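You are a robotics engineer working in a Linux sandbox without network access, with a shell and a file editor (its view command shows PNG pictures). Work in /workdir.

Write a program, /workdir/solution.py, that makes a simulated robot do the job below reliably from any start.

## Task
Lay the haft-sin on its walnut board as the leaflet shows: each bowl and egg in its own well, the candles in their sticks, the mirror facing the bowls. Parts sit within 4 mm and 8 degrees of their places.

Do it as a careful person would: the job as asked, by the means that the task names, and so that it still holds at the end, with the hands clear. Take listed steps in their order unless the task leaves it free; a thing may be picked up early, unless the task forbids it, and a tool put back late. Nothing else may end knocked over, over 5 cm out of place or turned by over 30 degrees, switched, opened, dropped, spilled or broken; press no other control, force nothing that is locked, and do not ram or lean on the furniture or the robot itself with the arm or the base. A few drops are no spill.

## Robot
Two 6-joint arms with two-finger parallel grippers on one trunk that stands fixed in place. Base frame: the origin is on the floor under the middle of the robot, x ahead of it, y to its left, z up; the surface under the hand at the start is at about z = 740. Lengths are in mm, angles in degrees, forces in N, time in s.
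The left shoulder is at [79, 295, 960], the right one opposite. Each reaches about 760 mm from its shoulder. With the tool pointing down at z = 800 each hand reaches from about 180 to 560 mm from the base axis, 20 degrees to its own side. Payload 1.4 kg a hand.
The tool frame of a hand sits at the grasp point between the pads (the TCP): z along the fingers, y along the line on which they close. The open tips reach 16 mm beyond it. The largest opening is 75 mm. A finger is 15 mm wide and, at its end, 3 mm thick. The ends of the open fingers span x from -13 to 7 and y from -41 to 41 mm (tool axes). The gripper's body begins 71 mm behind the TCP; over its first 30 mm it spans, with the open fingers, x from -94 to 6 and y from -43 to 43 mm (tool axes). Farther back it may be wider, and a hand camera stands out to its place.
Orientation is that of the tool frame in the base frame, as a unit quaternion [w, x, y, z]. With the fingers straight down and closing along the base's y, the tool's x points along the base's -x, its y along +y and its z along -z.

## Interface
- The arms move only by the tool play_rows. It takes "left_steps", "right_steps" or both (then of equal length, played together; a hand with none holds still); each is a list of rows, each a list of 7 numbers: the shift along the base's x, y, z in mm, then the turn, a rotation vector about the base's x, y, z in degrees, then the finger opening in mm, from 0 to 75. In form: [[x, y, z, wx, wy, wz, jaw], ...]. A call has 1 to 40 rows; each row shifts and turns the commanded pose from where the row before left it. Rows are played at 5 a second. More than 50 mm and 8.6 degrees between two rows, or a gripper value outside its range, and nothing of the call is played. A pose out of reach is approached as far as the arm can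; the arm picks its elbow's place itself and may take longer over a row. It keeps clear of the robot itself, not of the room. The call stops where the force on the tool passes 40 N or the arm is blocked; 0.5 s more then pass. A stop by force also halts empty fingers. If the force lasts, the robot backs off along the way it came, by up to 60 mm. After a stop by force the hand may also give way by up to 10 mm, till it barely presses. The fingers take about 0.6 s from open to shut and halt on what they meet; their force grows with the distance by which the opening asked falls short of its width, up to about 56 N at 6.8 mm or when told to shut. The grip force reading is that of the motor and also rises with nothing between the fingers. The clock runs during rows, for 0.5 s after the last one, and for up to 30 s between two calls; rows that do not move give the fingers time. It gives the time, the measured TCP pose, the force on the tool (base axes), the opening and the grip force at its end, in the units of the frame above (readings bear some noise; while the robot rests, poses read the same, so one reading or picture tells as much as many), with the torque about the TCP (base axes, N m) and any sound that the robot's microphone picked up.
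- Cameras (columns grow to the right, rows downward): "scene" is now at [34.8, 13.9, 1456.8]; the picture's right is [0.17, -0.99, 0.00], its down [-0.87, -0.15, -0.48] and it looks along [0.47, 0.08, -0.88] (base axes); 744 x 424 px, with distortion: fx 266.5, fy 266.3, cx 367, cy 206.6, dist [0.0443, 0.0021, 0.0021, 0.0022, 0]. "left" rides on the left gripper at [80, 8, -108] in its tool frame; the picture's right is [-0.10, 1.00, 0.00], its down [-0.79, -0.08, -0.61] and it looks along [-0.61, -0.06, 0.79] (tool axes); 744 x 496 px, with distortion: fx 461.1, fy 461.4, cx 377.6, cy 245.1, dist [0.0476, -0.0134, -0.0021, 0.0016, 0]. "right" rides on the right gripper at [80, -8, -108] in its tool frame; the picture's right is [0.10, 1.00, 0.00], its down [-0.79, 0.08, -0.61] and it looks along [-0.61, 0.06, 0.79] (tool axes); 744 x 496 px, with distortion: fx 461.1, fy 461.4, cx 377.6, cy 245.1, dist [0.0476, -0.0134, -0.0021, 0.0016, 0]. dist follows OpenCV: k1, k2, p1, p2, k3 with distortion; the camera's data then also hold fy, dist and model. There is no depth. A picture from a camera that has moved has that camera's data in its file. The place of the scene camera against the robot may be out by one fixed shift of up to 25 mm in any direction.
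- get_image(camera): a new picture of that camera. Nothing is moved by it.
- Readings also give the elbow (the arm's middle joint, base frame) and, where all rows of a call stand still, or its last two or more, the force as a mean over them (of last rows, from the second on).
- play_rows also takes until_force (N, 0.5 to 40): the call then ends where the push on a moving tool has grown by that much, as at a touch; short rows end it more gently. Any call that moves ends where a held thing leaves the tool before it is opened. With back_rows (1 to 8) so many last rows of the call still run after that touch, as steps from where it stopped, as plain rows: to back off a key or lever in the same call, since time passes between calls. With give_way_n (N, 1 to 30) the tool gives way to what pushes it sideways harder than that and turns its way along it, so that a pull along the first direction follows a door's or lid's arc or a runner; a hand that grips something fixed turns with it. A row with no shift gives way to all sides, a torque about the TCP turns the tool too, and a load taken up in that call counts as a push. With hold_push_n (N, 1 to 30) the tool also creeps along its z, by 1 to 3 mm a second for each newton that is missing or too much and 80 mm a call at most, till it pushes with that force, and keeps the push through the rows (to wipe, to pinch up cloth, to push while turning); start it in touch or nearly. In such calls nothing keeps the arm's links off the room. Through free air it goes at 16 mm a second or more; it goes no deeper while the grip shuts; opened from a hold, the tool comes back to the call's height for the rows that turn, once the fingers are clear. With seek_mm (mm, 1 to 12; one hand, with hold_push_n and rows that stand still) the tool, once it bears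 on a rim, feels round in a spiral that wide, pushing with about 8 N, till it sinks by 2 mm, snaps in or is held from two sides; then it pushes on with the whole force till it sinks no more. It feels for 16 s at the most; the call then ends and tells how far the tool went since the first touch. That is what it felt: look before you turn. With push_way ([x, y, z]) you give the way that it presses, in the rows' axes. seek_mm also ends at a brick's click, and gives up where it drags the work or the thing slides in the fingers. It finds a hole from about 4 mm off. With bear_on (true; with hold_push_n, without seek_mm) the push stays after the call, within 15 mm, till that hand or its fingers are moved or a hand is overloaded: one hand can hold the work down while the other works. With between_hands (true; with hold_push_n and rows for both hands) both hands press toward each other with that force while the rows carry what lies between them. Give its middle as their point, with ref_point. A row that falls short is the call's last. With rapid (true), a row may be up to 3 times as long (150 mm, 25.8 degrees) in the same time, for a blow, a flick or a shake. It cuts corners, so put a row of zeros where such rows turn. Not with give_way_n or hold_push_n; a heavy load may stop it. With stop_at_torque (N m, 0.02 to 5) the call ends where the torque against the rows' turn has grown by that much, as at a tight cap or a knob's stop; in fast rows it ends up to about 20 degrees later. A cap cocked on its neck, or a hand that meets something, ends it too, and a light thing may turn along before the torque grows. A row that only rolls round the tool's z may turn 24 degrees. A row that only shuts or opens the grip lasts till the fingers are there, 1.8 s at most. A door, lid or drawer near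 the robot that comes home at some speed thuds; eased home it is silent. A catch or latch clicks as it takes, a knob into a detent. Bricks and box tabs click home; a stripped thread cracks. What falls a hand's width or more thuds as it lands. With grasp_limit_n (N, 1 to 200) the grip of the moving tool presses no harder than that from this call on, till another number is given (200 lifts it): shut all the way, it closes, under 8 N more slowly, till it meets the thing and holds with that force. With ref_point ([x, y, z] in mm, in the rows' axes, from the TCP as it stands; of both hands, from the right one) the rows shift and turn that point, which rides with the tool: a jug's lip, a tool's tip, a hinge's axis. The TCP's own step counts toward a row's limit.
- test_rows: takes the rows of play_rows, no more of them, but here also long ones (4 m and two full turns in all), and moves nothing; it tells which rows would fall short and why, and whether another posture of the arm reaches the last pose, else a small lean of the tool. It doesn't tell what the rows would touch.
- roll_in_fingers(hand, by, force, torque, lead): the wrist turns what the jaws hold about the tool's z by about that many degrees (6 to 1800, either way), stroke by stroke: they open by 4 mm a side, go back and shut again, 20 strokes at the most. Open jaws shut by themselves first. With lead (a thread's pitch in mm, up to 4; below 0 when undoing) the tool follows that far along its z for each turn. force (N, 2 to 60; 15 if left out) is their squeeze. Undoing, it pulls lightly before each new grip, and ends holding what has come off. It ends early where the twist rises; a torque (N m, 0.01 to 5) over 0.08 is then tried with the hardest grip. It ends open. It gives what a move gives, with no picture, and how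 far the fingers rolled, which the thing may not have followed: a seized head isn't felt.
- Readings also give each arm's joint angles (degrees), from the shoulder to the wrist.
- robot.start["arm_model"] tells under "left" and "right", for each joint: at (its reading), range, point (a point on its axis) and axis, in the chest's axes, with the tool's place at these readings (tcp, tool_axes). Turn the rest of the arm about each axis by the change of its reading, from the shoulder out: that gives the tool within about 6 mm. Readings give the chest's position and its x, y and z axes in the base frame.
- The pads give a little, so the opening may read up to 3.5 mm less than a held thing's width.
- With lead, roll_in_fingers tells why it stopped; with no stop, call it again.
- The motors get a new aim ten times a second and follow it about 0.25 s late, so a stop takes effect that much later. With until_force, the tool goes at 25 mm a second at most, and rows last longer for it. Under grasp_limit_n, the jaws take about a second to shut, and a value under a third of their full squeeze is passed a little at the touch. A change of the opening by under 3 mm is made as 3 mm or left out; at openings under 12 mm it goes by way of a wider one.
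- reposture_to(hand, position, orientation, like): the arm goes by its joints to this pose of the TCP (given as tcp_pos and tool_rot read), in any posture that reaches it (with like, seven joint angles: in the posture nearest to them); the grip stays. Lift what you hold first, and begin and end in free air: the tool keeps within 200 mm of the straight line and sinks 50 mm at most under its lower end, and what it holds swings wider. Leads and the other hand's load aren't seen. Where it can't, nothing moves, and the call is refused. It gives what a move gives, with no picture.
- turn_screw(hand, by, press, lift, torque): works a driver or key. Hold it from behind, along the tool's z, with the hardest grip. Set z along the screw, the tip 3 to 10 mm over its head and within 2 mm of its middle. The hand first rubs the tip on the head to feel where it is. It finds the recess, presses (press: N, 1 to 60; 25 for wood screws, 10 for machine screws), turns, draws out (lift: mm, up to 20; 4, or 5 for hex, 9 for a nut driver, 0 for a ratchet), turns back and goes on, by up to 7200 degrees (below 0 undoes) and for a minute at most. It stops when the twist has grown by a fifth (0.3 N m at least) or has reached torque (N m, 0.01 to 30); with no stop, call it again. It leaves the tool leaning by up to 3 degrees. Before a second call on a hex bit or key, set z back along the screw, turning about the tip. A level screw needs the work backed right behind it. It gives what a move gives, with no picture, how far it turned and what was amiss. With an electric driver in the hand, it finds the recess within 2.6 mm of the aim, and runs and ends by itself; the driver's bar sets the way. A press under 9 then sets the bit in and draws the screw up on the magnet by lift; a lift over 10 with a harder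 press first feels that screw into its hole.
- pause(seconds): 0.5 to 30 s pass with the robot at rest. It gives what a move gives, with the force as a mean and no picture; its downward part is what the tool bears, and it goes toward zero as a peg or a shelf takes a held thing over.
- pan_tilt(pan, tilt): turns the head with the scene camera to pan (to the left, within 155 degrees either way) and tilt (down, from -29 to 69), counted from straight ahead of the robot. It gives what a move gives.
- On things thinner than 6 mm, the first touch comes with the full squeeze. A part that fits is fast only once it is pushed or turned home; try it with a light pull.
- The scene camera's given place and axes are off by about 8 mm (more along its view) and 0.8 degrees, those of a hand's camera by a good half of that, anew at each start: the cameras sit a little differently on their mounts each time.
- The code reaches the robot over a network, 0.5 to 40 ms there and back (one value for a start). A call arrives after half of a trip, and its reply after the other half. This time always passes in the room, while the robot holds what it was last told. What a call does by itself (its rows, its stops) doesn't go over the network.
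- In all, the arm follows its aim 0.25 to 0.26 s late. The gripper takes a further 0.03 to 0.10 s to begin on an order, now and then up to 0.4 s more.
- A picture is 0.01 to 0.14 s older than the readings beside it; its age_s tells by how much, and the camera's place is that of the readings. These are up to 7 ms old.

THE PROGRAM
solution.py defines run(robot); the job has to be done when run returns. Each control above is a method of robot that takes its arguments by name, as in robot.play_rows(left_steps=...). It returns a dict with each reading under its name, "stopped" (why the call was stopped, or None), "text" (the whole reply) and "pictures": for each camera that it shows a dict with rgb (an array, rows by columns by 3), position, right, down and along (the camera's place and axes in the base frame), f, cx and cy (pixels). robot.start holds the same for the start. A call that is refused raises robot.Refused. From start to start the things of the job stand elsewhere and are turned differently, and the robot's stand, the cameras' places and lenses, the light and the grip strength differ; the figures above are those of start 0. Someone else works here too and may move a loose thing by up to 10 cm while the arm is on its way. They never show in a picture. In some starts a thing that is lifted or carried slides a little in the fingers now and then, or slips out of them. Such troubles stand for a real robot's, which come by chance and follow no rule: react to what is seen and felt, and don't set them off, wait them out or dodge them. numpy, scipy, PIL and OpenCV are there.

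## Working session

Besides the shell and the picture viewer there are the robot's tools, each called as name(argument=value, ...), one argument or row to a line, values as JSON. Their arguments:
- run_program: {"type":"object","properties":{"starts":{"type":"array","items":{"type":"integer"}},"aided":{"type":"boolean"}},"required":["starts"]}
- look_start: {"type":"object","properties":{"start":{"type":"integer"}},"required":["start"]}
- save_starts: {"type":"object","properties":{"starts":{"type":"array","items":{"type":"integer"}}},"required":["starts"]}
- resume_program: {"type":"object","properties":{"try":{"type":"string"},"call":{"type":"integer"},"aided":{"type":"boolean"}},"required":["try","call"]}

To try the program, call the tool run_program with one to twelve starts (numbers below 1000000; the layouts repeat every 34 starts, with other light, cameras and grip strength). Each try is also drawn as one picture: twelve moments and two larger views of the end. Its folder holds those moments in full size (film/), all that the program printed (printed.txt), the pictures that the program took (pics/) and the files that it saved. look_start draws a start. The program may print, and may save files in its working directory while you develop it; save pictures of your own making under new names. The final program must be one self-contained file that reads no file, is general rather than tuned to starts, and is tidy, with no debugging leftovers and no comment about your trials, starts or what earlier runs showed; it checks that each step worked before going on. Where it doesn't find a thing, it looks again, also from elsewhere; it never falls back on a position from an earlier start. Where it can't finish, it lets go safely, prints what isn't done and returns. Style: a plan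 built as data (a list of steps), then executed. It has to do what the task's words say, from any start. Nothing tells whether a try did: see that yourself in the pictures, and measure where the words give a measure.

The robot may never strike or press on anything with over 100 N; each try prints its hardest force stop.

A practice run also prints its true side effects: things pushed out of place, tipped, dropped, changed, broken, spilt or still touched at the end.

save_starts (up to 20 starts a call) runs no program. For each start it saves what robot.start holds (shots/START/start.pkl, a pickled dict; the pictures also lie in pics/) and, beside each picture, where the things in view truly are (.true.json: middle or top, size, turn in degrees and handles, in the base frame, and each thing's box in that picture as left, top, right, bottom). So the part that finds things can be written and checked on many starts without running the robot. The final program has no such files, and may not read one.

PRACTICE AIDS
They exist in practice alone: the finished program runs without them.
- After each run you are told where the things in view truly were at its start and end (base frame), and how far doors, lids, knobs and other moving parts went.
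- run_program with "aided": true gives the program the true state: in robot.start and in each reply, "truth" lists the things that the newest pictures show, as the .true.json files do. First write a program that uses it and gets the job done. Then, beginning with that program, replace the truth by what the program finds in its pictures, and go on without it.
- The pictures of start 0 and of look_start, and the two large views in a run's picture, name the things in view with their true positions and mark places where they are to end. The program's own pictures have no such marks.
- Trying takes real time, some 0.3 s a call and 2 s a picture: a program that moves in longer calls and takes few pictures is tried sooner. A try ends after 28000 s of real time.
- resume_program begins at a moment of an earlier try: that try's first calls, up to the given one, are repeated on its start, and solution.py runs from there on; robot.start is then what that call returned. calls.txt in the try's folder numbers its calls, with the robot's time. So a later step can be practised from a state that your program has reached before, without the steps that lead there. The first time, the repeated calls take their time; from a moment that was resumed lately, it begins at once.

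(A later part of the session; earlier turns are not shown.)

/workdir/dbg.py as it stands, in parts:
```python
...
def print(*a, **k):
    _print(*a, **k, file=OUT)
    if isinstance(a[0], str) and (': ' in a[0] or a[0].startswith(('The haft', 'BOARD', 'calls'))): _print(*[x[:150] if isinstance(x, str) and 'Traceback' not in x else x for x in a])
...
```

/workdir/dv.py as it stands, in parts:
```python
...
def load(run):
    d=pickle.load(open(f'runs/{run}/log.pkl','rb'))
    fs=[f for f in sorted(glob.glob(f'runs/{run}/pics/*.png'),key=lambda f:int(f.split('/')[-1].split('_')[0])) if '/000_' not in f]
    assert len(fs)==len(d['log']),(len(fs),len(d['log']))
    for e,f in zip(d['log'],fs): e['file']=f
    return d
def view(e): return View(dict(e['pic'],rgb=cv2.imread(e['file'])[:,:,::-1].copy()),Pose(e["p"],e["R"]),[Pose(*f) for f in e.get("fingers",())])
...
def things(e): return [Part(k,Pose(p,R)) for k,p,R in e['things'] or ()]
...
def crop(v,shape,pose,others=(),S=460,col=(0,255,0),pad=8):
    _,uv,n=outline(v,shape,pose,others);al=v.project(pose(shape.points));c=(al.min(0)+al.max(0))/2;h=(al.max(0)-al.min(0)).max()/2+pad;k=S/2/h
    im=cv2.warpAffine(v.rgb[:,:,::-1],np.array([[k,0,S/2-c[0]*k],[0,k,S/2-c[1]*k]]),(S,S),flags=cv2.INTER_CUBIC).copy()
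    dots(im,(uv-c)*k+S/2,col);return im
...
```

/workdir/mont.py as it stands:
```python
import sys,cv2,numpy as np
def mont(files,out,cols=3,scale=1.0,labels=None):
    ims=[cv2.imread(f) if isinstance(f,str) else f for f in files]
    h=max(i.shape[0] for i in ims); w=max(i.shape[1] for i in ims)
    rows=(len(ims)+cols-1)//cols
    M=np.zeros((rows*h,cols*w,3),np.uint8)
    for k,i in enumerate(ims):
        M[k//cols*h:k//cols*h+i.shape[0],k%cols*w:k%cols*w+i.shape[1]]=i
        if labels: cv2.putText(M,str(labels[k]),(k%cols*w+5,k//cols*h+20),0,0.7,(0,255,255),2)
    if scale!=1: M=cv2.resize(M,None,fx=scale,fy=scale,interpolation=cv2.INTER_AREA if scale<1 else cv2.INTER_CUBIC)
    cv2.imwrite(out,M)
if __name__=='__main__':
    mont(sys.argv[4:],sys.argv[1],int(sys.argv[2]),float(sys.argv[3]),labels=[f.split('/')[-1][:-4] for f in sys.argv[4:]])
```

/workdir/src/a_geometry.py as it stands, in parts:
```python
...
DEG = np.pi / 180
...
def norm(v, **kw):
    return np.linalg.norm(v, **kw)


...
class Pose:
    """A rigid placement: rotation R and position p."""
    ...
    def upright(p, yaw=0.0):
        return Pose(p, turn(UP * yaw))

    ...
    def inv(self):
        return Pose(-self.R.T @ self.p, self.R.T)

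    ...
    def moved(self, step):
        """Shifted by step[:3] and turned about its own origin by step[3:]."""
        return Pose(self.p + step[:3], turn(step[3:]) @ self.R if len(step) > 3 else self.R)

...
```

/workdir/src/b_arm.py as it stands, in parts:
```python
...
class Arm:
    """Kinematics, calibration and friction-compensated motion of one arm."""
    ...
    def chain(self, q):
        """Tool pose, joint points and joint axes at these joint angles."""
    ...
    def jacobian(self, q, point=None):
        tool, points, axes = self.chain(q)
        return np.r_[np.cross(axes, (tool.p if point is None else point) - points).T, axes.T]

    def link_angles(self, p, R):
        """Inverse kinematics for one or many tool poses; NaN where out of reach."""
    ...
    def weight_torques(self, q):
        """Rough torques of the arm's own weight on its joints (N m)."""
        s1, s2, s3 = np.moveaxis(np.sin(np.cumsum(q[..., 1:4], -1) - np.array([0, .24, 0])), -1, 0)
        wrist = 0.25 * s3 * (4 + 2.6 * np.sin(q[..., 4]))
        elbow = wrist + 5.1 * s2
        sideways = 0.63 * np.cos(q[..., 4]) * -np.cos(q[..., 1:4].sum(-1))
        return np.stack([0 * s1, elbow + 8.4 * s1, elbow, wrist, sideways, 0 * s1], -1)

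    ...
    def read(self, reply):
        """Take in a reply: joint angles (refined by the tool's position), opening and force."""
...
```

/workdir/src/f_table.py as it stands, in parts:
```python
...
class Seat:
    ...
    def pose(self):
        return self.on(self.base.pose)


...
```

```bash
cd /workdir && awk '/^== left candle/{f=1} f{print; n++} n>110{exit}' runs/022_start200/log.txt | cut -c1-150
```

```text
== left candle candle left 35 Grip(width=16, height=48, depth=3, headings=None, cost=0, spare=20) left candle 0 2
#42 c172 pick candle
refit candle [-1.7  7.2 -0.4] [-0. -0. -0.] 0.93
grasp candle [ 0.4 -0.8  1.3] [-0.7 -0.6  0.2] 0.83 15.0
#43 c177 pick candle
gripped candle [0.7 0.1 0.6] [ 0.2 -0.  -0.2] 0.85
#44 c180 aim candle [0.6 0.4 0.2] [ 0.1 -0.1  0.1] 39.0
hold candle [ 1.1 -0.1 -0.2] [-0.1  0.8  0.1] 0.54
hold+ candle [-6.5 -1.2  4.4] [ 0.7 -8.6 -0.4] 1.0
seat stick [-0.9  0.4  1.2] [-0.  -0.1  0. ] 0.73
aim left candle [ 8.3 -4.6 11.6] [-3.  -7.8 -0.3] 7.25
#45 c191 aim candle [-0.2 -0.1  0.7] [-0.1  0.  -0.1] 63.0
hold candle [-0.   0.1 -0.1] [-0.1  0.7  0.1] 0.97
seat stick [-0.6  0.3  0.8] [-0. -0.  0.] 0.83
aim left candle [-2.6 -0.9  0.2] [-0.5 -1.1 -0.6] 2.89
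#46 c196 aim candle [-0.1  0.1  0.4] [-0.1  0.  -0. ] 55.0
hold candle [-0.1  0.1 -0.2] [-0.1  0.7  0.1] 0.99
seat stick [-0.4  0.   0.6] [-0. -0. -0.] 0.83
aim left candle [0.2 0.6 0.1] [-0.2 -1.2 -0.2] 0.88
  lower  [1.3 0.7 2.9] [-0.2 -1.6 -0.2] 0.64 -3.2 1.4 0.2
  lower  [-0.2  1.  -1.1] [-0.1 -1.  -0.2] 0.0 -3.5 0.6 -1.0
  lower  [-0.1  0.9 -1.3] [-0.1 -1.  -0.2] 2.05 -1.7 0.5 0.8
  lower  [-0.1  0.9 -2.1] [-0.1 -0.9 -0.2] 3.2 -2.6 0.6 2.6
  lower  [ 0.   0.9 -2.5] [-0.1 -0.9 -0.2] 4.09 -3.5 0.8 3.0
  press  [ 1.5  0.2 11.3] [-0.2 -1.  -0.1] 4.14 -2.0 0.5 4.2
  press  [ 1.1  0.  10.1] [-0.2 -0.9 -0.1] 5.43 -2.5 1.4 4.7
  press  [ 1.5 -0.1 10. ] [-0.2 -1.  -0.1] 8.35 -0.7 0.3 5.0
  press  [ 1.  -0.3  7.9] [-0.3 -0.8  0.1] 9.18 -1.9 0.3 5.9
  press  [ 1.1 -0.2  5.4] [-0.2 -0.6  0. ] 9.56 -2.6 0.6 6.8
  press  [ 1.  -0.2  4.6] [-0.2 -0.5  0. ] 11.53 -3.0 0.9 7.4
  press  [ 1.2 -0.2  2.5] [-0.2 -0.7  0. ] 12.48 -2.3 0.2 7.7
  press  [ 1.3 -0.3 -0.1] [-0.2 -0.5  0.1] 12.81 -2.6 0.8 8.2
  press  [ 1.6 -0.4 -0.5] [-0.2 -0.5  0. ] 15.38 -2.9 0.0 9.8
  press  [ 2.1 -0.5 -0.8] [-0.2 -0.7  0. ] 18.03 -3.3 0.3 12.1
  press  [ 2.7 -0.7 -0.9] [-0.3 -0.8  0.1] 20.95 -4.9 0.5 11.9
  press  [ 3.6 -1.1 -1. ] [-0.3 -0.9  0. ] 23.84 -3.2 0.5 13.7
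  press  [ 4.7 -1.3 -0.9] [-0.4 -1.2  0. ] 26.75 -4.2 0.9 13.3
  press  [ 5.5 -1.5 -0.8] [-0.4 -1.3  0.1] 29.64 -3.6 0.3 15.0
  press  [ 5.8 -1.7 -1.1] [-0.5 -1.4 -0. ] 32.43 -5.0 0.4 17.0
  press  [ 5.8 -1.6 -1.2] [-0.5 -1.4  0. ] 35.53 -3.3 -0.7 16.5
  press  [ 5.6 -1.7 -1.3] [-0.5 -1.3  0. ] 38.44 -4.1 0.4 17.7
  press  [ 5.3 -1.6 -1.7] [-0.5 -1.3  0. ] 41.12 -3.0 0.2 18.6
  press  [ 5.2 -1.5 -2. ] [-0.4 -1.2  0. ] 43.84 -5.0 0.9 19.0
  press  [ 6.  -1.8 -2.1] [-0.5 -1.5  0. ] 46.97 -4.1 -0.5 20.8
  press  [ 6.1 -1.7 -2.2] [-0.5 -1.5 -0. ] 49.97 -3.6 -0.1 21.1
  press  [ 5.9 -1.7 -2.7] [-0.5 -1.4  0. ] 52.51 -4.4 0.6 21.8
#47 c224 standoff  [ 1.6 -0.1  5. ] [-0.2 -0.2  0. ] 37.0
hold candle [-1.   0.1  0.1] [-0.1 -0.4  0. ] 1.0
seat stick [1.1 0.1 0. ] [-0.  0. -0.] 0.27
pressed left candle [ 9.4 -2.1  3.3] [0. 0. 0.] 2.89
#48 c226 aim candle [-0.9  0.2 -0.2] [-0.1  0.2 -0. ] 66.0
hold candle [-1.   0.2 -0.2] [-0.1 -0.3  0.1] 0.89
seat stick [ 0.9 -1.4  0.6] [ 0.1  0.  -0. ] 0.29
aim left candle [-2.2  0.4 -8.6] [-0.2  0.  -0. ] 2.85
#49 c228 aim candle [-0.8  0.1 -0. ] [-0.1  0.2 -0. ] 63.0
hold candle [-1.1  0.4 -0.3] [-0.2 -0.3  0.1] 0.58
hold+ candle [-16.7   0.3   7.7] [-0.4 -8.9  0.2] 0.65
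seat stick [-1.7  0.3 -0.6] [-0.  -0.1  0. ] 0.27
aim left candle [-0.4 -0.1 -1.1] [-0.2 -0.4 -0.1] 0.48
  lower  [ 0.7 -0.3  1.9] [-0.3 -0.9 -0.1] 0.0 -2.6 0.8 -0.9
  lower  [-0.5 -0.1 -2. ] [-0.2 -0.3 -0.1] 0.0 -3.7 1.1 -0.5
  lower  [-1.1  0.1 -3.1] [-0.1 -0.2 -0.1] 0.0 -2.3 0.7 -1.4
  press  [-4.1  1.   8.3] [ 0.1  0.5 -0.1] -0.4 -0.3 0.2 2.2
  press  [-0.2  0.   7.7] [-0.   0.2 -0.1] -0.61 -1.4 0.9 1.8
  press  [ 2.5 -0.6  6.7] [-0.1 -0.2 -0.1] 1.28 -1.1 -0.6 3.5
  press  [ 4.6 -1.2  6.6] [-0.3 -0.7 -0.1] 3.83 -0.4 -1.2 4.6
  press  [ 4.4 -1.1  6.3] [-0.3 -0.7 -0.1] 6.3 -0.2 -0.2 5.6
  press  [ 4.4 -1.2  6.1] [-0.3 -0.7 -0.1] 9.12 -0.5 -0.3 6.2
  press  [ 4.1 -1.   5.8] [-0.2 -0.7 -0. ] 11.92 -0.8 0.2 7.9
  press  [ 4.7 -1.1  5.7] [-0.3 -0.8 -0. ] 14.35 0.1 -0.8 8.9
  press  [ 5.3 -1.3  5.3] [-0.3 -0.9 -0. ] 17.05 0.0 -0.3 8.1
  press  [ 5.6 -1.4  5.2] [-0.3 -1.  -0. ] 19.94 0.0 -0.5 8.4
  press  [ 7.8 -2.1  4.8] [-0.5 -1.5 -0.1] 22.89 -0.1 0.2 10.2
  press  [ 7.7 -1.9  4.6] [-0.5 -1.5 -0. ] 25.87 -1.2 -0.1 10.7
  press  [ 7.5 -1.9  4.3] [-0.5 -1.5 -0. ] 28.63 0.5 -0.5 11.5
  press  [ 7.6 -1.9  4.2] [-0.5 -1.5 -0. ] 31.75 0.5 -0.2 12.1
  press  [ 7.1 -1.8  3.8] [-0.5 -1.4 -0. ] 34.37 0.8 -0.7 12.9
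  press  [ 7.  -1.8  3.7] [-0.5 -1.4 -0. ] 37.39 1.6 -1.0 13.3
  press  [ 6.7 -1.6  3.2] [-0.4 -1.3 -0. ] 39.89 1.7 -0.9 13.7
  press  [ 6.5 -1.6  2.7] [-0.4 -1.3 -0. ] 42.5 1.2 -0.3 13.9
  press  [ 6.6 -1.7  2.3] [-0.5 -1.4 -0. ] 45.44 1.7 -1.3 15.1
  press  [ 6.4 -1.7  2.1] [-0.5 -1.4 -0. ] 48.47 1.5 -1.0 14.4
  press  [ 6.7 -1.8  1.9] [-0.5 -1.5 -0. ] 51.41 2.7 -1.4 16.2
  press  [ 6.5 -1.7  1.6] [-0.5 -1.4 -0. ] 54.23 2.0 -0.2 16.9
  press  [ 6.6 -1.7  1.4] [-0.5 -1.4 -0. ] 57.17 2.4 -0.2 16.8
#50 c255 standoff 
hold candle [-0.6  0.2 -0.7] [-0.   0.1 -0. ] 1.0
seat stick [-0.   0.3  1. ] [-0. -0.  0.] 0.37
pressed left candle [ 4.8 -1.2  1.8] [0. 0. 0.] 1.27
#51 c257 aim candle [-0.4  0.3  0.2] [-0.   0.1  0. ] 61.0
hold candle [-0.3  0.2 -0.9] [-0.   0.4 -0. ] 0.58
hold+ candle [-15.6   0.3   6.8] [-0.3 -8.7  0.2] 0.65
seat stick [-2.5  0.8 -0.8] [ 0.  -0.1 -0. ] 0.28
aim left candle [-3.2  1.6 -0.6] [-0.   0.7  0.1] 3.42
#52 c262 aim candle [-0.4  0.   0.2] [-0.   0.1 -0.1] 60.0
hold candle [-0.9  0.3 -0.7] [-0.  -0.2 -0. ] 0.56
hold+ candle [-16.2   0.3   2.2] [  0.4 -16.8  -0.1] 0.7
seat stick [-0.2  0.7  0.1] [ 0. -0.  0.] 0.2
aim left candle [14.6 -3.6  4.8] [ -4.4 -16.4  -0.7] 15.78
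#53 c265 aim candle [-0.4  0.4  0.4] [-0.2 -0.   0. ] 93.0
hold candle [ 0.3  0.  -0. ] [ 0.   0.4 -0. ] 0.67
hold+ candle [-0.4 -0.   2. ] [-0.2  2.5 -0.1] 0.71
seat stick [1.  0.9 0.1] [-0.1  0.   0. ] 0.31
aim left candle [ 2.4 -0.8 12. ] [-0.5 -0.4  0.1] 4.17
#54 c270 aim candle [-0.5  0.6 -0.5] [-0.   0.1 -0. ] 113.0
hold candle [0.3 0.  0.3] [ 0.   0.3 -0. ] 0.62
hold+ candle [2.4 0.1 4.5] [-0.7 10.3  0.1] 0.68
seat stick [-0.   1.8  0.1] [ 0.1  0.  -0. ] 0.37
aim left candle [-0.2  0.2 -1.9] [0.3 0.4 0.3] 0.73
  lower  [ 1.1 -0.1  2. ] [ 0.1 -0.2  0.2] 0.0 -3.2 1.7 -2.3
  lower  [ 0.8 -0.1  1.2] [ 0.1 -0.1  0.2] 1.87 -1.7 0.6 -1.1
```

```bash
cd /workdir && export OMP_NUM_THREADS=1 && cat > t.py <<'E'
from dv import *
ims=[];lab=[]
for r,idx in(('022_start120',[50,51,52,53]),('022_start200',[46,47,48,49])):
    L=load(r)['log']
    for i in idx:
        e=L[i];v=view(e);T=things(e);c=T[e['load']];st=min([t for t in T if t.kind=='stick'],key=lambda t:norm(t.pose.p-c.pose.p))
        ims.append(crop(v,st.shape,st.pose,[c],340,pad=45));lab.append(f'{r[-3:]} #{i}')
        B=[u for u in e['truth'] if 'board' in u['name']]
        print(r,i,[(u['name'][-6:],u['centre'],u['tilt']) for u in e['truth'] if ('candle' in u['name'] or 'board' in u['name']) and u['centre'][1]>50])
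mont(ims,'v/m.png',4,1,lab)
E
python3 t.py
```

```text
022_start120 50 [(' board', [461.0, 144.0, 751.0], 0), ('estick', [545.0, 252.0, 788.0], 0), ('candle', [547.0, 252.0, 870.0], 4)]
022_start120 51 [(' board', [461.0, 144.0, 751.0], 0), ('estick', [547.0, 251.0, 789.0], 4), ('candle', [552.0, 251.0, 849.0], 4)]
022_start120 52 [(' board', [461.0, 144.0, 751.0], 0), ('estick', [537.0, 252.0, 797.0], 4), ('candle', [543.0, 252.0, 857.0], 7)]
022_start120 53 [(' board', [461.0, 144.0, 751.0], 0), ('estick', [542.0, 253.0, 810.0], 3), ('candle', [547.0, 252.0, 870.0], 6)]
022_start200 46 [(' board', [370.0, 90.0, 751.0], 0), ('estick', [449.0, 202.0, 788.0], 0), ('candle', [453.0, 201.0, 869.0], 6)]
022_start200 47 [(' board', [370.0, 90.0, 751.0], 0), ('estick', [453.0, 201.0, 790.0], 7), ('candle', [460.0, 198.0, 850.0], 7)]
022_start200 48 [(' board', [370.0, 90.0, 751.0], 0), ('estick', [444.0, 203.0, 799.0], 5), ('candle', [452.0, 201.0, 860.0], 10)]
022_start200 49 [(' board', [370.0, 90.0, 751.0], 0), ('estick', [446.0, 203.0, 807.0], 5), ('candle', [454.0, 200.0, 867.0], 9)]
```

View /workdir/v/m.png

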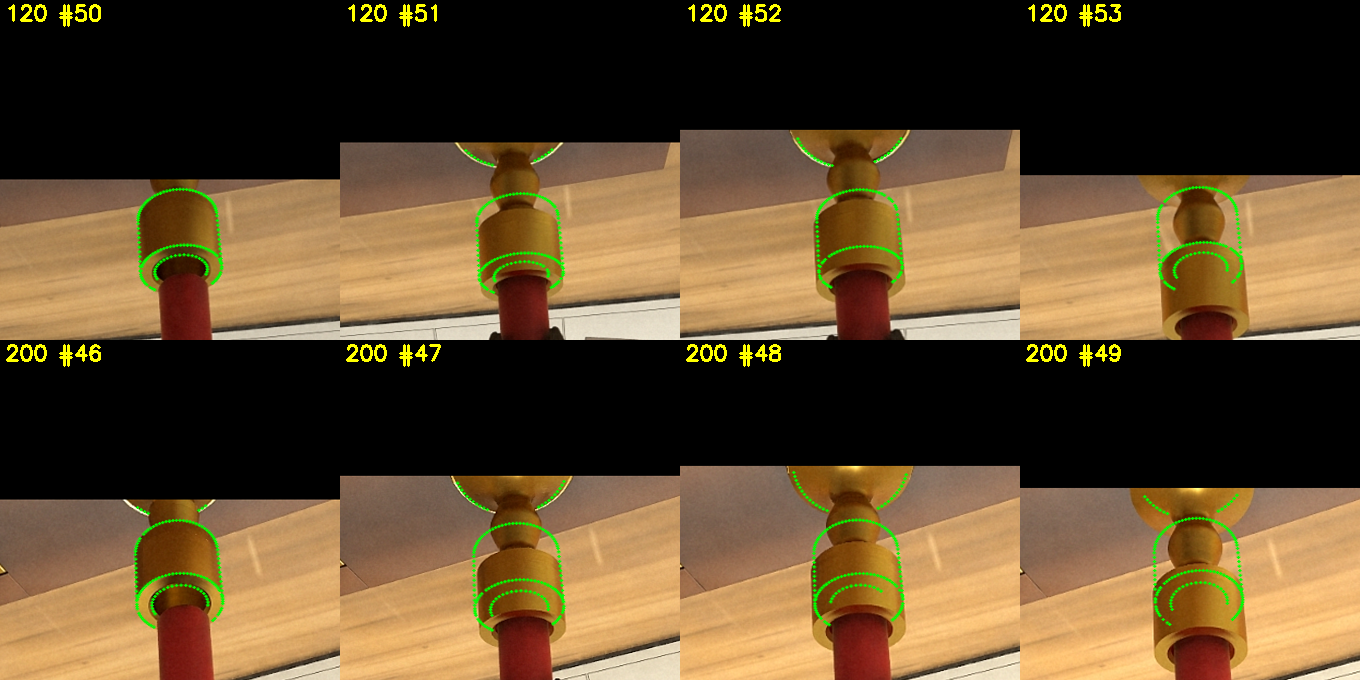

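```bash
cd /workdir && export OMP_NUM_THREADS=1 && cat > t.py <<'E'
from dv import *
for r in sorted(x.split('/')[1] for x in glob.glob('runs/022_*')+glob.glob('runs/021_*')):
    L=load(r)['log'];o=[];n=0
    for i,e in enumerate(L):
        if e['load'] is None: continue
        T=things(e);c=T[e['load']]
        if c.kind!='candle': continue
        if e['tag'].startswith('pick'): n+=1;o.append('\n   ')
        if n>2: break
        B=[u for u in e['truth'] if 'board' in u['name']] or B
        to=Pose(*e['board'])@Pose.upright(np.array(B[0]['centre'])+[0,0,11],(B[0]['yaw']+90)*DEG).inv()
        t=min([u for u in e['truth'] if u['name']=='red candle'],key=lambda u:norm(to(u['centre'])-c.middle))
        d=Pose(*e['tool']).R.T@(to(t['centre'])-c.pose([0,0,42.5]))
        o.append(f"#{i}{e['tag'][:2]} {c.pose.tilt/DEG:.0f}/{t['tilt']} ({d[0]:.0f},{d[2]:.0f})")
    print(r,*o[:26])
E
python3 t.py; grep -h -A0 "^hold+\? candle" runs/022_start{104,110,107,194,198}/log.txt | cut -c1-80 | head -60
```

```text
021_start102 
    #38pi 0/0 (-3,1) #39ai 1/1 (-2,2) #40ai 1/1 (-1,2) #41st 1/2 (-4,-3)
021_start110 
    #44pi 0/0 (0,0) #45ai 1/1 (-1,0) #46ai 0/1 (1,1) #47ai 1/0 (0,-0) #48st 0/1 (-2,-4)
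022_start104 
    #52pi 0/0 (-1,-0) #53ai 0/0 (-0,-1) #54ai 0/1 (1,-1) #55st 1/1 (-1,-3) 
    #58pi 0/0 (-2,1) #59ai 1/1 (-1,-0) #60ai 0/0 (-0,0) #61st 0/2 (-3,-3)
022_start107 
    #45pi 0/0 (-1,-0) #46ai 0/0 (-0,1) #47ai 1/1 (1,-0) #48ai 1/1 (-0,-0) #49st 1/2 (-3,-2) 
    #52pi 0/0 (3,-3) #53ai 0/1 (4,-1) #54ai 0/0 (2,-0) #55ai 0/1 (2,-0) #56st 0/0 (0,-2)
022_start110 
    #41pi 0/0 (-1,-1) #42ai 1/1 (0,-0) #43ai 0/0 (2,1) #44ai 1/0 (0,0) #45ai 0/0 (1,-1) #46st 1/0 (-0,-3) 
    #49pi 0/0 (2,-1) #50ai 0/0 (0,-2) #51ai 1/0 (1,-1) #52st 0/0 (-1,-5)
022_start120 
    #47pi 0/1 (-7,5) #48ai 0/0 (-4,4) #49ai 3/3 (-3,1) #50ai 2/4 (-1,2) #51st 1/4 (-4,-1) #52ai 0/7 (0,2) #53ai 1/6 (-1,1) #54ai 1/25 (4,-0) #55ai 0/26 (5,2) #56ai 0/26 (6,1) #57st 1/30 (0,-4) #58st 1/37 (-11,0) 
    #65pi 85/93 (-2,2) #66ai 2/175 (-1,2) #67ai 1/162 (16,-5) #68ai 1/165 (25,-24) #69st 1/164 (24,-23) #70ai 2/164 (24,-23) #71ai 0/165 (25,-22) #72ai 1/165 (25,-23) #73st 2/164 (25,-23) 
   
022_start188 
    #54pi 0/0 (-7,5) #55ai 0/0 (-5,4) #56ai 2/4 (-3,0) #57ai 1/5 (-1,2) #58st 1/5 (-5,-1) #59ai 1/8 (-0,1) #60ai 1/6 (-1,1) #61ai 1/22 (3,-0) #62ai 0/23 (4,0) #63ai 1/5 (16,-11) #64st 0/4 (10,-13) #65ai 0/5 (15,-11) #66ai 1/6 (17,-12) #67ai 1/6 (18,-12) #68st 1/6 (14,-15) #69lo 25/37 (15,-11) #70ai 1/31 (49,-37) #71ai 2/60 (22,-19) #72ai 1/68 (20,-18) #73ai 1/69 (20,-17) #74st 0/86 (20,-18) 
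    #90pi 0/1 (-14,3) #91ai 1/1 (22,-9) #92ai 0/0 (24,-8)
022_start194 
    #57pi 0/0 (0,-2) #58ai 1/1 (1,-2) #59ai 0/0 (1,-2) #60st 1/0 (-3,-4) 
    #63pi 0/1 (-4,2) #64ai 0/1 (-4,1) #65ai 2/1 (-2,1) #66ai 2/1 (-1,0) #67ai 1/1 (-2,0) #68st 1/2 (-4,-2)
022_start198 
    #45pi 0/0 (-2,1) #46ai 1/2 (-1,-0) #47ai 1/0 (-1,0) #48ai 1/1 (-0,-0) #49st 1/1 (-3,-3) 
    #52pi 0/0 (-1,-1) #53ai 0/1 (-0,0) #54ai 1/0 (-0,-0) #55ai 1/0 (1,0) #56st 0/1 (-2,-5)
022_start200 
    #43pi 0/1 (-6,3) #44ai 1/1 (-6,5) #45ai 3/6 (-3,3) #46ai 2/6 (-3,3) #47st 1/7 (-7,-0) #48ai 1/10 (-2,3) #49ai 1/9 (-3,4) #50st 2/10 (-9,1) #51ai 0/12 (-3,3) #52ai 1/12 (-2,3) #53ai 2/28 (1,3) #54ai 0/29 (1,4) #55st 1/38 (-6,-2) #56lo 4/41 (18,-8) #57ai 1/44 (64,-16) #58ai 0/44 (65,-16) #59ai 1/14 (45,-28) #60ai 2/6 (40,-48) #61ai 0/7 (41,-50) #62st 1/9 (37,-51) #63ai 2/7 (46,-54) #64ai 0/10 (42,-54) #65ai 3/6 (38,-38) #66st 1/6 (37,-37) #67ai 0/4 (41,-36)
hold candle [-0.4 -0.2  0. ] [ 0.1 -0.3 -0.2] 0.91
--
hold candle [-0.5 -0.4  0.6] [ 0.2 -0.5 -0.3] 0.94
--
hold candle [ 1.1 -0.5 -1.9] [ 0.2  1.4 -0.4] 0.94
--
hold candle [-0.4  0.1  0.4] [-0.  -0.7  0. ] 0.97
--
hold candle [-0.   0.1 -0. ] [-0.1 -0.4  0. ] 0.92
--
hold candle [ 0.5  0.1 -0.7] [-0.1  0.9  0.1] 0.97
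--
hold candle [-0.9  0.2  0.2] [-0.2 -0.4  0.1] 0.95
--
hold candle [-0.9  0.2  0.3] [-0.2 -0.5  0.1] 0.97
--
hold candle [-0.9  0.2  0. ] [-0.3 -0.2  0.1] 0.92
--
hold candle [-0.6  0.2 -0.7] [-0.4  0.5  0.3] 0.98
--
hold candle [-0.5  0.3 -0.1] [-0.4  0.   0.2] 0.88
--
hold candle [-1.6  0.3  0.4] [-0.3 -1.5  0.1] 0.98
--
hold candle [-1.5  0.4  0.4] [-0.3 -1.3  0.1] 0.97
--
hold candle [ 0.1  0.4 -0.1] [-0.3  0.3  0.1] 1.0
--
hold candle [-1.  -0.2  1.5] [ 0.2 -1.9 -0.2] 0.93
--
hold candle [-0.8 -0.2  1.2] [ 0.2 -1.4 -0.2] 0.92
--
hold candle [-0.9 -0.2  1.2] [ 0.2 -1.5 -0.2] 0.87
--
hold candle [ 0.5 -0.1 -0.4] [ 0.1  0.7 -0.2] 0.88
--
hold candle [ 1.8 -0.1  0.1] [0.  0.2 0. ] 1.0
--
hold candle [ 2.  -0.1 -0.3] [ 0.   0.7 -0. ] 0.97
--
hold candle [ 2.  -0.1 -0.4] [ 0.   0.8 -0. ] 0.97
--
hold candle [ 1.5 -0.  -0.2] [ 0.   0.7 -0. ] 0.94
--
hold candle [-0.1 -0.1  0.2] [ 0.1 -0.2 -0.1] 0.94
--
hold candle [ 0.  -0.2  0. ] [ 0.1 -0.1 -0.1] 0.97
--
hold candle [ 0.8 -0.4 -1.3] [ 0.2  1.  -0.3] 0.98
--
hold candle [-3.3  0.1  2.6] [-0.1 -3.3  0.1] 0.98
--
hold candle [-3.4  0.2  2.5] [-0.2 -3.3  0.1] 0.95
--
hold candle [-3.2  0.2  2.3] [-0.2 -3.   0.1] 0.94
--
hold candle [-3.2  0.2  2.2] [-0.2 -3.   0.1] 0.95
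--
hold candle [-1.4  0.   0.7] [-0.1 -0.3  0.1] 0.97
--
```

```bash
cd /workdir && export OMP_NUM_THREADS=1 && cat > t2.py <<'E'
from dv import *
ims=[];lab=[]
for r,idx in(('022_start120',[46,47,48,49]),('022_start200',[42,43,44,45])):
    L=load(r)['log']
    for i in idx:
        e=L[i];v=view(e);T=things(e);c=T[L[idx[1]]['load']]
        ims.append(crop(v,c.shape,c.pose,[t for t in T if t is not c],340,pad=10));lab.append(f'{r[-3:]} #{i}')
mont(ims,'v/m.png',4,1,lab)
E
python3 t2.py
```

```text
(no output)
```

View /workdir/v/m.png

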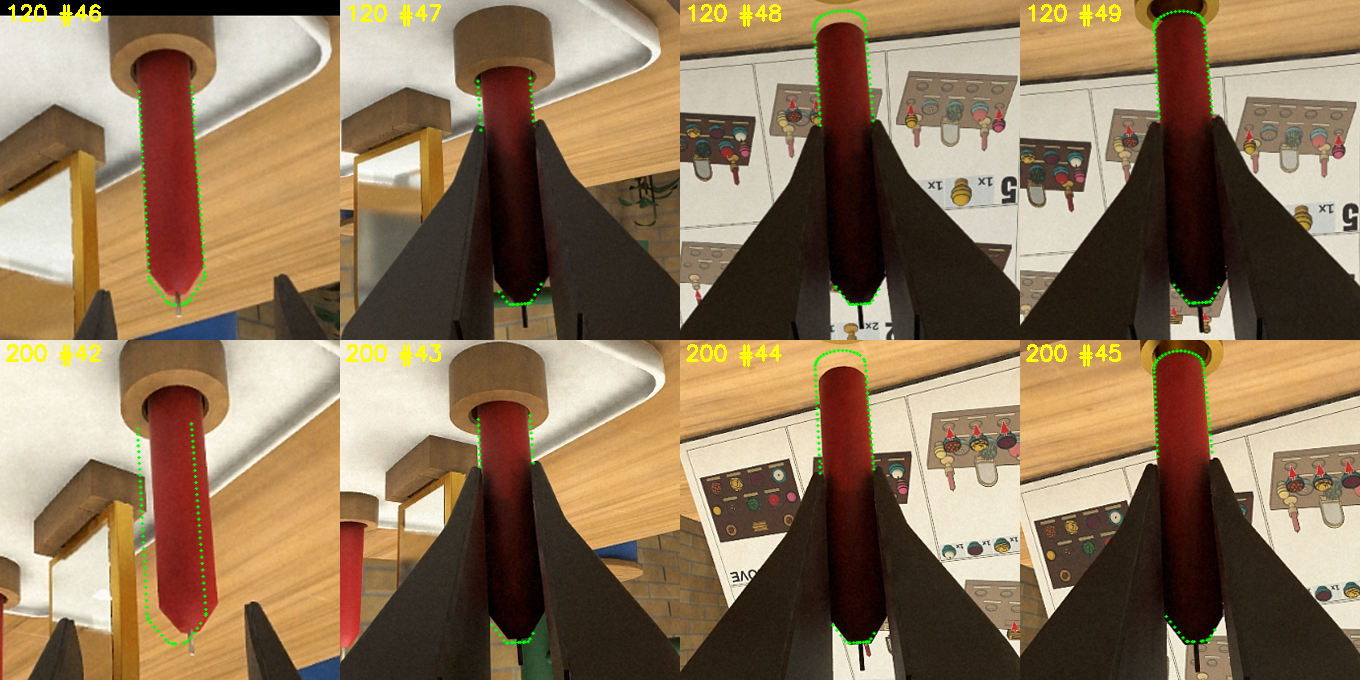

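```bash
cd /workdir && export OMP_NUM_THREADS=1 && cat > stiff.py <<'E'
from dv import *
for r in sys.argv[1:]:
    d=pickle.load(open(f'runs/{r}/log.pkl','rb'))
    class Rb: start=None
    st=dict(d['start']);Rb.start=st
    for h in('left','right'):
        a=Arm(Rb,h);cmd=a.chain(a.q)[0];X=[]
        for n,name,k,rep in d['play']:
            if name=='play_rows' and h+'_steps' in k:
                for row in k[h+'_steps']: cmd=cmd.moved(np.r_[row[:3],np.array(row[3:6])*DEG])
                a.read(rep)
                if rep['stopped'] or 'out of reach' in rep['text']: break
                c=a.link_angles(cmd.p,cmd.R);J=a.jacobian(a.q)
                tau=J[:3].T@np.array(rep[h+'_wrist_force'])/1000+J[3:].T@np.array(rep[h+'_moment'])
                X.append(np.r_[(c-a.q)/DEG,tau,a.weight_torques(a.q)])
        X=np.array(X);o=[]
        for j in range(6):
            A=np.c_[X[:,j],X[:,12+j],np.ones(len(X))];w=np.linalg.lstsq(A,X[:,6+j],rcond=None)[0];o.append('%.3f(%.3f,%.2f)'%(w[0],w[1],(A@w-X[:,6+j]).std()))
        print(r,h,len(X),*o)
E
python3 stiff.py 022_start110 022_start194 022_start120
python3 - <<'E'
import glob,re
for f in sorted(glob.glob('/workdir/runs/022_*/log.txt')):
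    cur=None;n=0
    for l in open(f):
        if l.startswith('=='):
            if cur: print(f[14:26],cur[0],' '.join(cur[1:][::2][:22]))
            cur=[l.split()[1]+' p'+l.split()[5]] if 'candle candle' in l and n<2 else None;n+=bool(cur)
        elif cur and l.startswith('  press '):
            v=[float(x) for x in re.findall(r'-?\d+\.\d*',l)];cur.append('%.0f:%.0f/%.0f'%(v[6],v[2],v[0]))
E
```

```text
022_start110 left 170 -0.444(0.000,0.20) -0.465(0.013,0.75) -0.806(0.066,0.44) 0.006(-0.049,0.34) -0.011(0.007,0.11) -0.056(0.000,0.05)
022_start110 right 280 -0.366(0.000,0.22) -1.116(0.084,1.49) -1.308(0.144,0.71) 0.092(-0.548,0.57) -0.008(0.070,0.11) -0.063(0.000,0.07)
022_start194 left 350 -0.401(0.000,0.28) -0.604(0.198,1.01) -1.019(-0.158,0.55) -0.132(-0.259,0.55) -0.032(-0.151,0.11) -0.048(0.000,0.05)
022_start194 right 255 -0.455(0.000,0.32) -0.716(0.166,1.16) -1.009(-0.012,0.62) -0.124(0.420,0.65) -0.039(-0.888,0.16) -0.043(0.000,0.07)
022_start120 left 475 -0.285(0.000,0.30) -0.838(0.039,1.43) -1.032(-0.066,0.72) -0.130(-0.150,0.66) -0.040(0.057,0.11) -0.037(0.000,0.05)
022_start120 right 214 -0.351(0.000,0.33) -0.714(0.073,1.34) -1.124(0.126,0.60) 0.020(0.301,0.68) -0.031(-1.070,0.15) -0.058(0.000,0.08)
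022_start104 left p60 4:13/3 9:12/2 12:11/3 7:12/6 12:12/6 18:11/5 22:10/4 25:9/2 26:8/2 28:8/2 31:8/2 33:7/2 38:7/3 42:4/3 44:0/2 40:-2/3 46:-2/4 53:-2/4
022_start104 right p40 6:11/1 11:10/1 17:9/2 21:7/2 22:4/2 23:-1/1 27:-2/2 33:-3/2 39:-3/2 42:-3/5 49:-3/5 55:-4/4
022_start107 left p50 2:11/2 5:10/3 9:8/2 9:4/3 11:1/2 12:-1/3 17:-1/3 23:-2/3 28:-2/3 34:-2/3 40:-2/3 45:-3/4 51:-3/5
022_start107 right p35 1:13/1 6:12/1 9:10/2 13:9/3 19:9/3 22:7/3 21:0/2 25:-2/2 30:-2/2 36:-2/2 42:-2/3 48:-2/2 53:-3/3
022_start110 left p25 7:12/0 13:11/0 17:9/1 22:8/1 24:4/1 26:0/1 30:-2/1 36:-2/1 42:-3/1 48:-3/2 54:-4/2
022_start110 right p20 4:12/1 8:10/1 12:8/1 15:5/1 17:1/1 20:-2/1 25:-2/1 31:-3/1 36:-4/2 42:-4/2 48:-4/3 53:-6/2
022_start120 left p40 1:11/1 6:10/1 11:9/2 15:8/4 19:6/3 23:5/3 24:1/4 27:-2/3 30:-3/3 35:-3/4 42:-3/5 47:-4/5 53:-4/5 2:9/1 5:7/2 10:6/3 15:5/4 21:5/4 26:4/4 32:4/5 37:3/5 42:2/8
022_start120 left p-50 0:4/-2 -0:-8/-4 0:6/-1 -0:-1/0
022_start188 left p40 2:12/1 7:11/1 11:9/3 16:8/3 20:6/4 25:5/4 27:2/2 29:-1/4 33:-2/3 39:-3/4 45:-3/4 51:-4/4 -1:8/-4 3:8/3 9:8/4 12:7/6 18:7/6 23:7/6 29:6/5 36:6/5 42:5/5 49:4/4
022_start188 left p-40 
022_start194 left p60 2:12/2 5:11/4 9:10/3 14:9/2 18:8/3 23:7/3 28:6/3 33:5/3 34:-0/2 7:2/6 11:0/4 15:-0/4 22:-1/3 29:-2/2 31:-2/2 35:-3/2 40:-4/2 43:-4/3
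022_start194 right p40 8:12/2 10:10/2 15:8/2 18:6/1 20:3/2 21:-1/1 27:-1/2 32:-2/2 38:-2/3 44:-2/3 49:-2/2
022_start198 left p30 7:11/2 10:9/1 15:8/1 20:6/1 22:3/1 23:-2/1 28:-2/2 34:-3/2 40:-3/2 45:-3/2 50:-4/2
022_start198 right p20 2:12/1 7:11/1 10:8/1 15:7/1 16:2/1 17:-2/1 23:-2/2 29:-3/2 34:-3/2 40:-3/2 45:-4/2 51:-4/2
022_start200 left p35 4:11/2 8:10/2 10:5/1 12:2/1 15:-0/2 21:-1/3 27:-1/5 32:-1/6 38:-1/6 44:-2/5 50:-2/6 -0:8/-4 1:7/2 6:6/4 12:6/4 17:5/5 23:5/8 29:4/8 34:4/7 40:3/7 45:2/7 51:2/7
022_start200 left p50 
```

```bash
cd /workdir && grep -n -B7 "doesn't get to\|STOPPED" runs/022_start198/log.txt | cut -c1-165 | head -110
```

```text
398-hold+ samanu [ 1.2  0.3 -1. ] [-0.   0.2  0. ] 0.72
399-pressed samanu [0.1 1.4 1. ] [0. 0. 0.] 0.52
400-#83 c394 carry_out samanu [ 0.1  0.3 -0.1] [-0.  -0.1 -0. ] 173.0
401-seated? samanu [0.5 0.9 0.6] [0. 0. 0.] 0.83
402-== pink egg pink egg right 20 Grip(width=38.5, height=36, depth=4, headings=None, cost=0, spare=20) pink egg 0 1
403-#84 c398 pick pink egg
404-refit pink egg [-0.7  0.4  0.1] [-0. -0. -0.] 0.86
405:pink egg: the hand doesn't get to the pink egg; trying again
406:STOPPED 412 stopped in row 5 (right hand): the arm was blocked (arm near the robot's body); the commanded pose is now the measured one
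--
412-#86 c416 look_at  [-0.1  0.7  0. ] [ 0.1  0.2 -0. ] 174.0
413-candidate pink egg [-102.5 -358.   -18.3] [-0.  0. -0.] 0.7 0.87 1.0
414-fallen pink egg [-102.4 -358.1  -18.7] [ -0.5   0.  -92.3] 0.29 0.81 1.0 0.43
415-FOUND pink egg [-102.5 -358.    13.5] 0.0 0.8714935151758256
416-== pink egg pink egg right 30 Grip(width=38.5, height=36, depth=4, headings=None, cost=0, spare=20) pink egg 0 3
417-#87 c418 pick pink egg
418-refit pink egg [0.2 0.2 0.3] [-0. -0.  0.] 0.84
419:pink egg: the hand doesn't get to the pink egg; trying again
--
424-FOUND pink egg [ -84.1 -348.8   -1.1] 80.29981549339247 0.8547727272727272
425-== pink egg pink egg right 55 Grip(width=38.5, height=36, depth=4, headings=None, cost=0, spare=20) stopover 0 16
426-#90 c438 pick pink egg [-0.1  0.4 -0.4] [-0.1  0.2  0. ] 30.0
427-refit pink egg [-0.3  0.5  1.4] [3.3 1.2 0.1] 0.95
428-grasp pink egg [-0.5 -0.6 -0.8] [ 0.2 -0.1 -0.4] 0.9 37.3
429-#91 c444 pick pink egg
430-gripped pink egg [-0.1 -1.1 -0.4] [-1.6  0.3 -0.4] 0.83
431:STOPPED 445 stopped in row 4 (right hand): the held thing left the tool; the commanded pose is now the measured one
--
484-hold pink egg [ 0.3 -0.  -0.7] [ 0.1 -0.1 -0. ] 0.91
485-pressed pink egg [-0.1 -0.7  1. ] [0. 0. 0.] 1.99
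486-#104 c510 carry_out pink egg [-0.1 -0.2  0. ] [ 0.  -0.1 -0.1] 443.0
487-seated? pink egg [-0.7  0.9  2. ] [-0.9 -0.6 -0. ] 0.94
488-== yellow egg yellow egg right 30 Grip(width=38.5, height=36, depth=4, headings=None, cost=0, spare=20) yellow egg 0 3
489-#105 c513 pick yellow egg [-0.2  1.2  0.2] [-0.1 -0.1  0.3] 321.0
490-refit yellow egg [-0.5  0.2  0. ] [ 0. -0.  0.] 0.86
491:yellow egg: the hand doesn't get to the yellow egg; trying again
--
569-hold yellow egg [-1.   0.  -0.1] [-0.  -1.1 -0. ] 0.91
570-pressed yellow egg [-1.8  0.1  2.2] [0. 0. 0.] 1.07
571-#124 c603 carry_out yellow egg [-0.4  0.6  0.2] [0.2 0.  0.1] 82.0
572-seated? yellow egg [-1.7  0.2  2.7] [-0.7 -0.7  0. ] 0.92
573-== senjed senjed left 25 Grip(width=54, height=28, depth=6, headings=None, cost=0, spare=20) senjed 0 2
574-#125 c607 pick senjed [0.4 0.3 0.2] [-0.  -0.   0.2] 41.0
575-refit senjed [ 0.1 -0.5  0. ] [ 0. -0. -0.] 0.99
576:senjed: the hand doesn't get to the senjed; trying again
--
584-candidate bowl [-118.6  348.3  -19. ] [-0.  0.  0.] 0.22 0.31 0.06
585-candidate bowl [-120.2  387.4  -19.3] [-0.  0.  0.] 0.22 0.3 0.16
586-fallen senjed [-80.5 358.5 -17.9] [-0.   0.2  1.1] 0.39 0.93 0.82 0.23
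587-FOUND senjed [-80.2 358.6   6.5] 0.0 0.8442460720605921
588-== senjed senjed left 15 Grip(width=54, height=28, depth=6, headings=None, cost=0, spare=20) senjed 0 2
589-#128 c641 pick senjed [ 0.1 -0.2  0.4] [-0.1  0.   0.1] 28.0
590-refit senjed [-0.2 -0.1 -0. ] [-0.  0.  0.] 0.94
591:senjed: the hand doesn't get to the senjed; trying again
--
596-#130 c658 look_at  [ 0.1 -0.3  0.2] [-0.1  0.   0.1] 137.0
597-candidate bowl [-80.5 358.3 -20.7] [-0.  0. -0.] 0.59 0.76 0.99
598-fallen senjed [-77.1 358.3 -31.1] [ -0.1   3.4 -16.6] 0.15 0.75 0.97 3.37
599-FOUND senjed [-80.5 358.3   6.5] 0.0 0.7503482353794863
600-== senjed senjed left 35 Grip(width=54, height=28, depth=6, headings=None, cost=0, spare=20) senjed 0 4
601-#131 c660 pick senjed
602-refit senjed [-0.8  2.4 -0. ] [-0. -0. -0.] 0.92
603:senjed: the hand doesn't get to the senjed; trying again
--
692-hold sumac [0.8 0.1 1.6] [-0. -1. -0.] 0.81
693-pressed sumac [-0.7  1.1  1.2] [0. 0. 0.] 0.18
694-#152 c778 carry_out sumac [ 0.1  0.4 -0.2] [0.1 0.  0.1] 224.0
695-seated? sumac [-0.   0.3  0. ] [0.4 0.3 0. ] 0.92
696-== garlic garlic left 15 Grip(width=54, height=28, depth=6, headings=None, cost=0, spare=20) garlic 0 0
697-#153 c780 pick garlic [ 0.  -0.4  0.3] [-0.  -0.   0.1] 119.0
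698-refit garlic [ 0.1 -0.6 -0. ] [ 0.  0. -0.] 0.84
699:garlic: the hand doesn't get to the garlic; trying again
--
704-#155 c798 look_at  [-0.5  0.2  0.1] [-0.   0.2  0.1] 239.0
705-candidate bowl [-81.2 272.2 -19.3] [-0.  0.  0.] 0.7 0.83 0.99
706-fallen garlic [-75.7 271.1 -25. ] [   8.8   -6.9 -157.6] 0.26 0.81 0.99 7.99
707-FOUND garlic [-81.2 272.2  10.5] 0.0 0.8131523665465477
708-== garlic garlic left 25 Grip(width=54, height=28, depth=6, headings=None, cost=0, spare=20) garlic 0 0
709-#156 c801 pick garlic [-0.3 -0.  -0.2] [ 0.  0. -0.] 141.0
710-refit garlic [-0.6 -0.3 -0. ] [ 0. -0. -0.] 0.96
711:garlic: the hand doesn't get to the garlic; trying again
```

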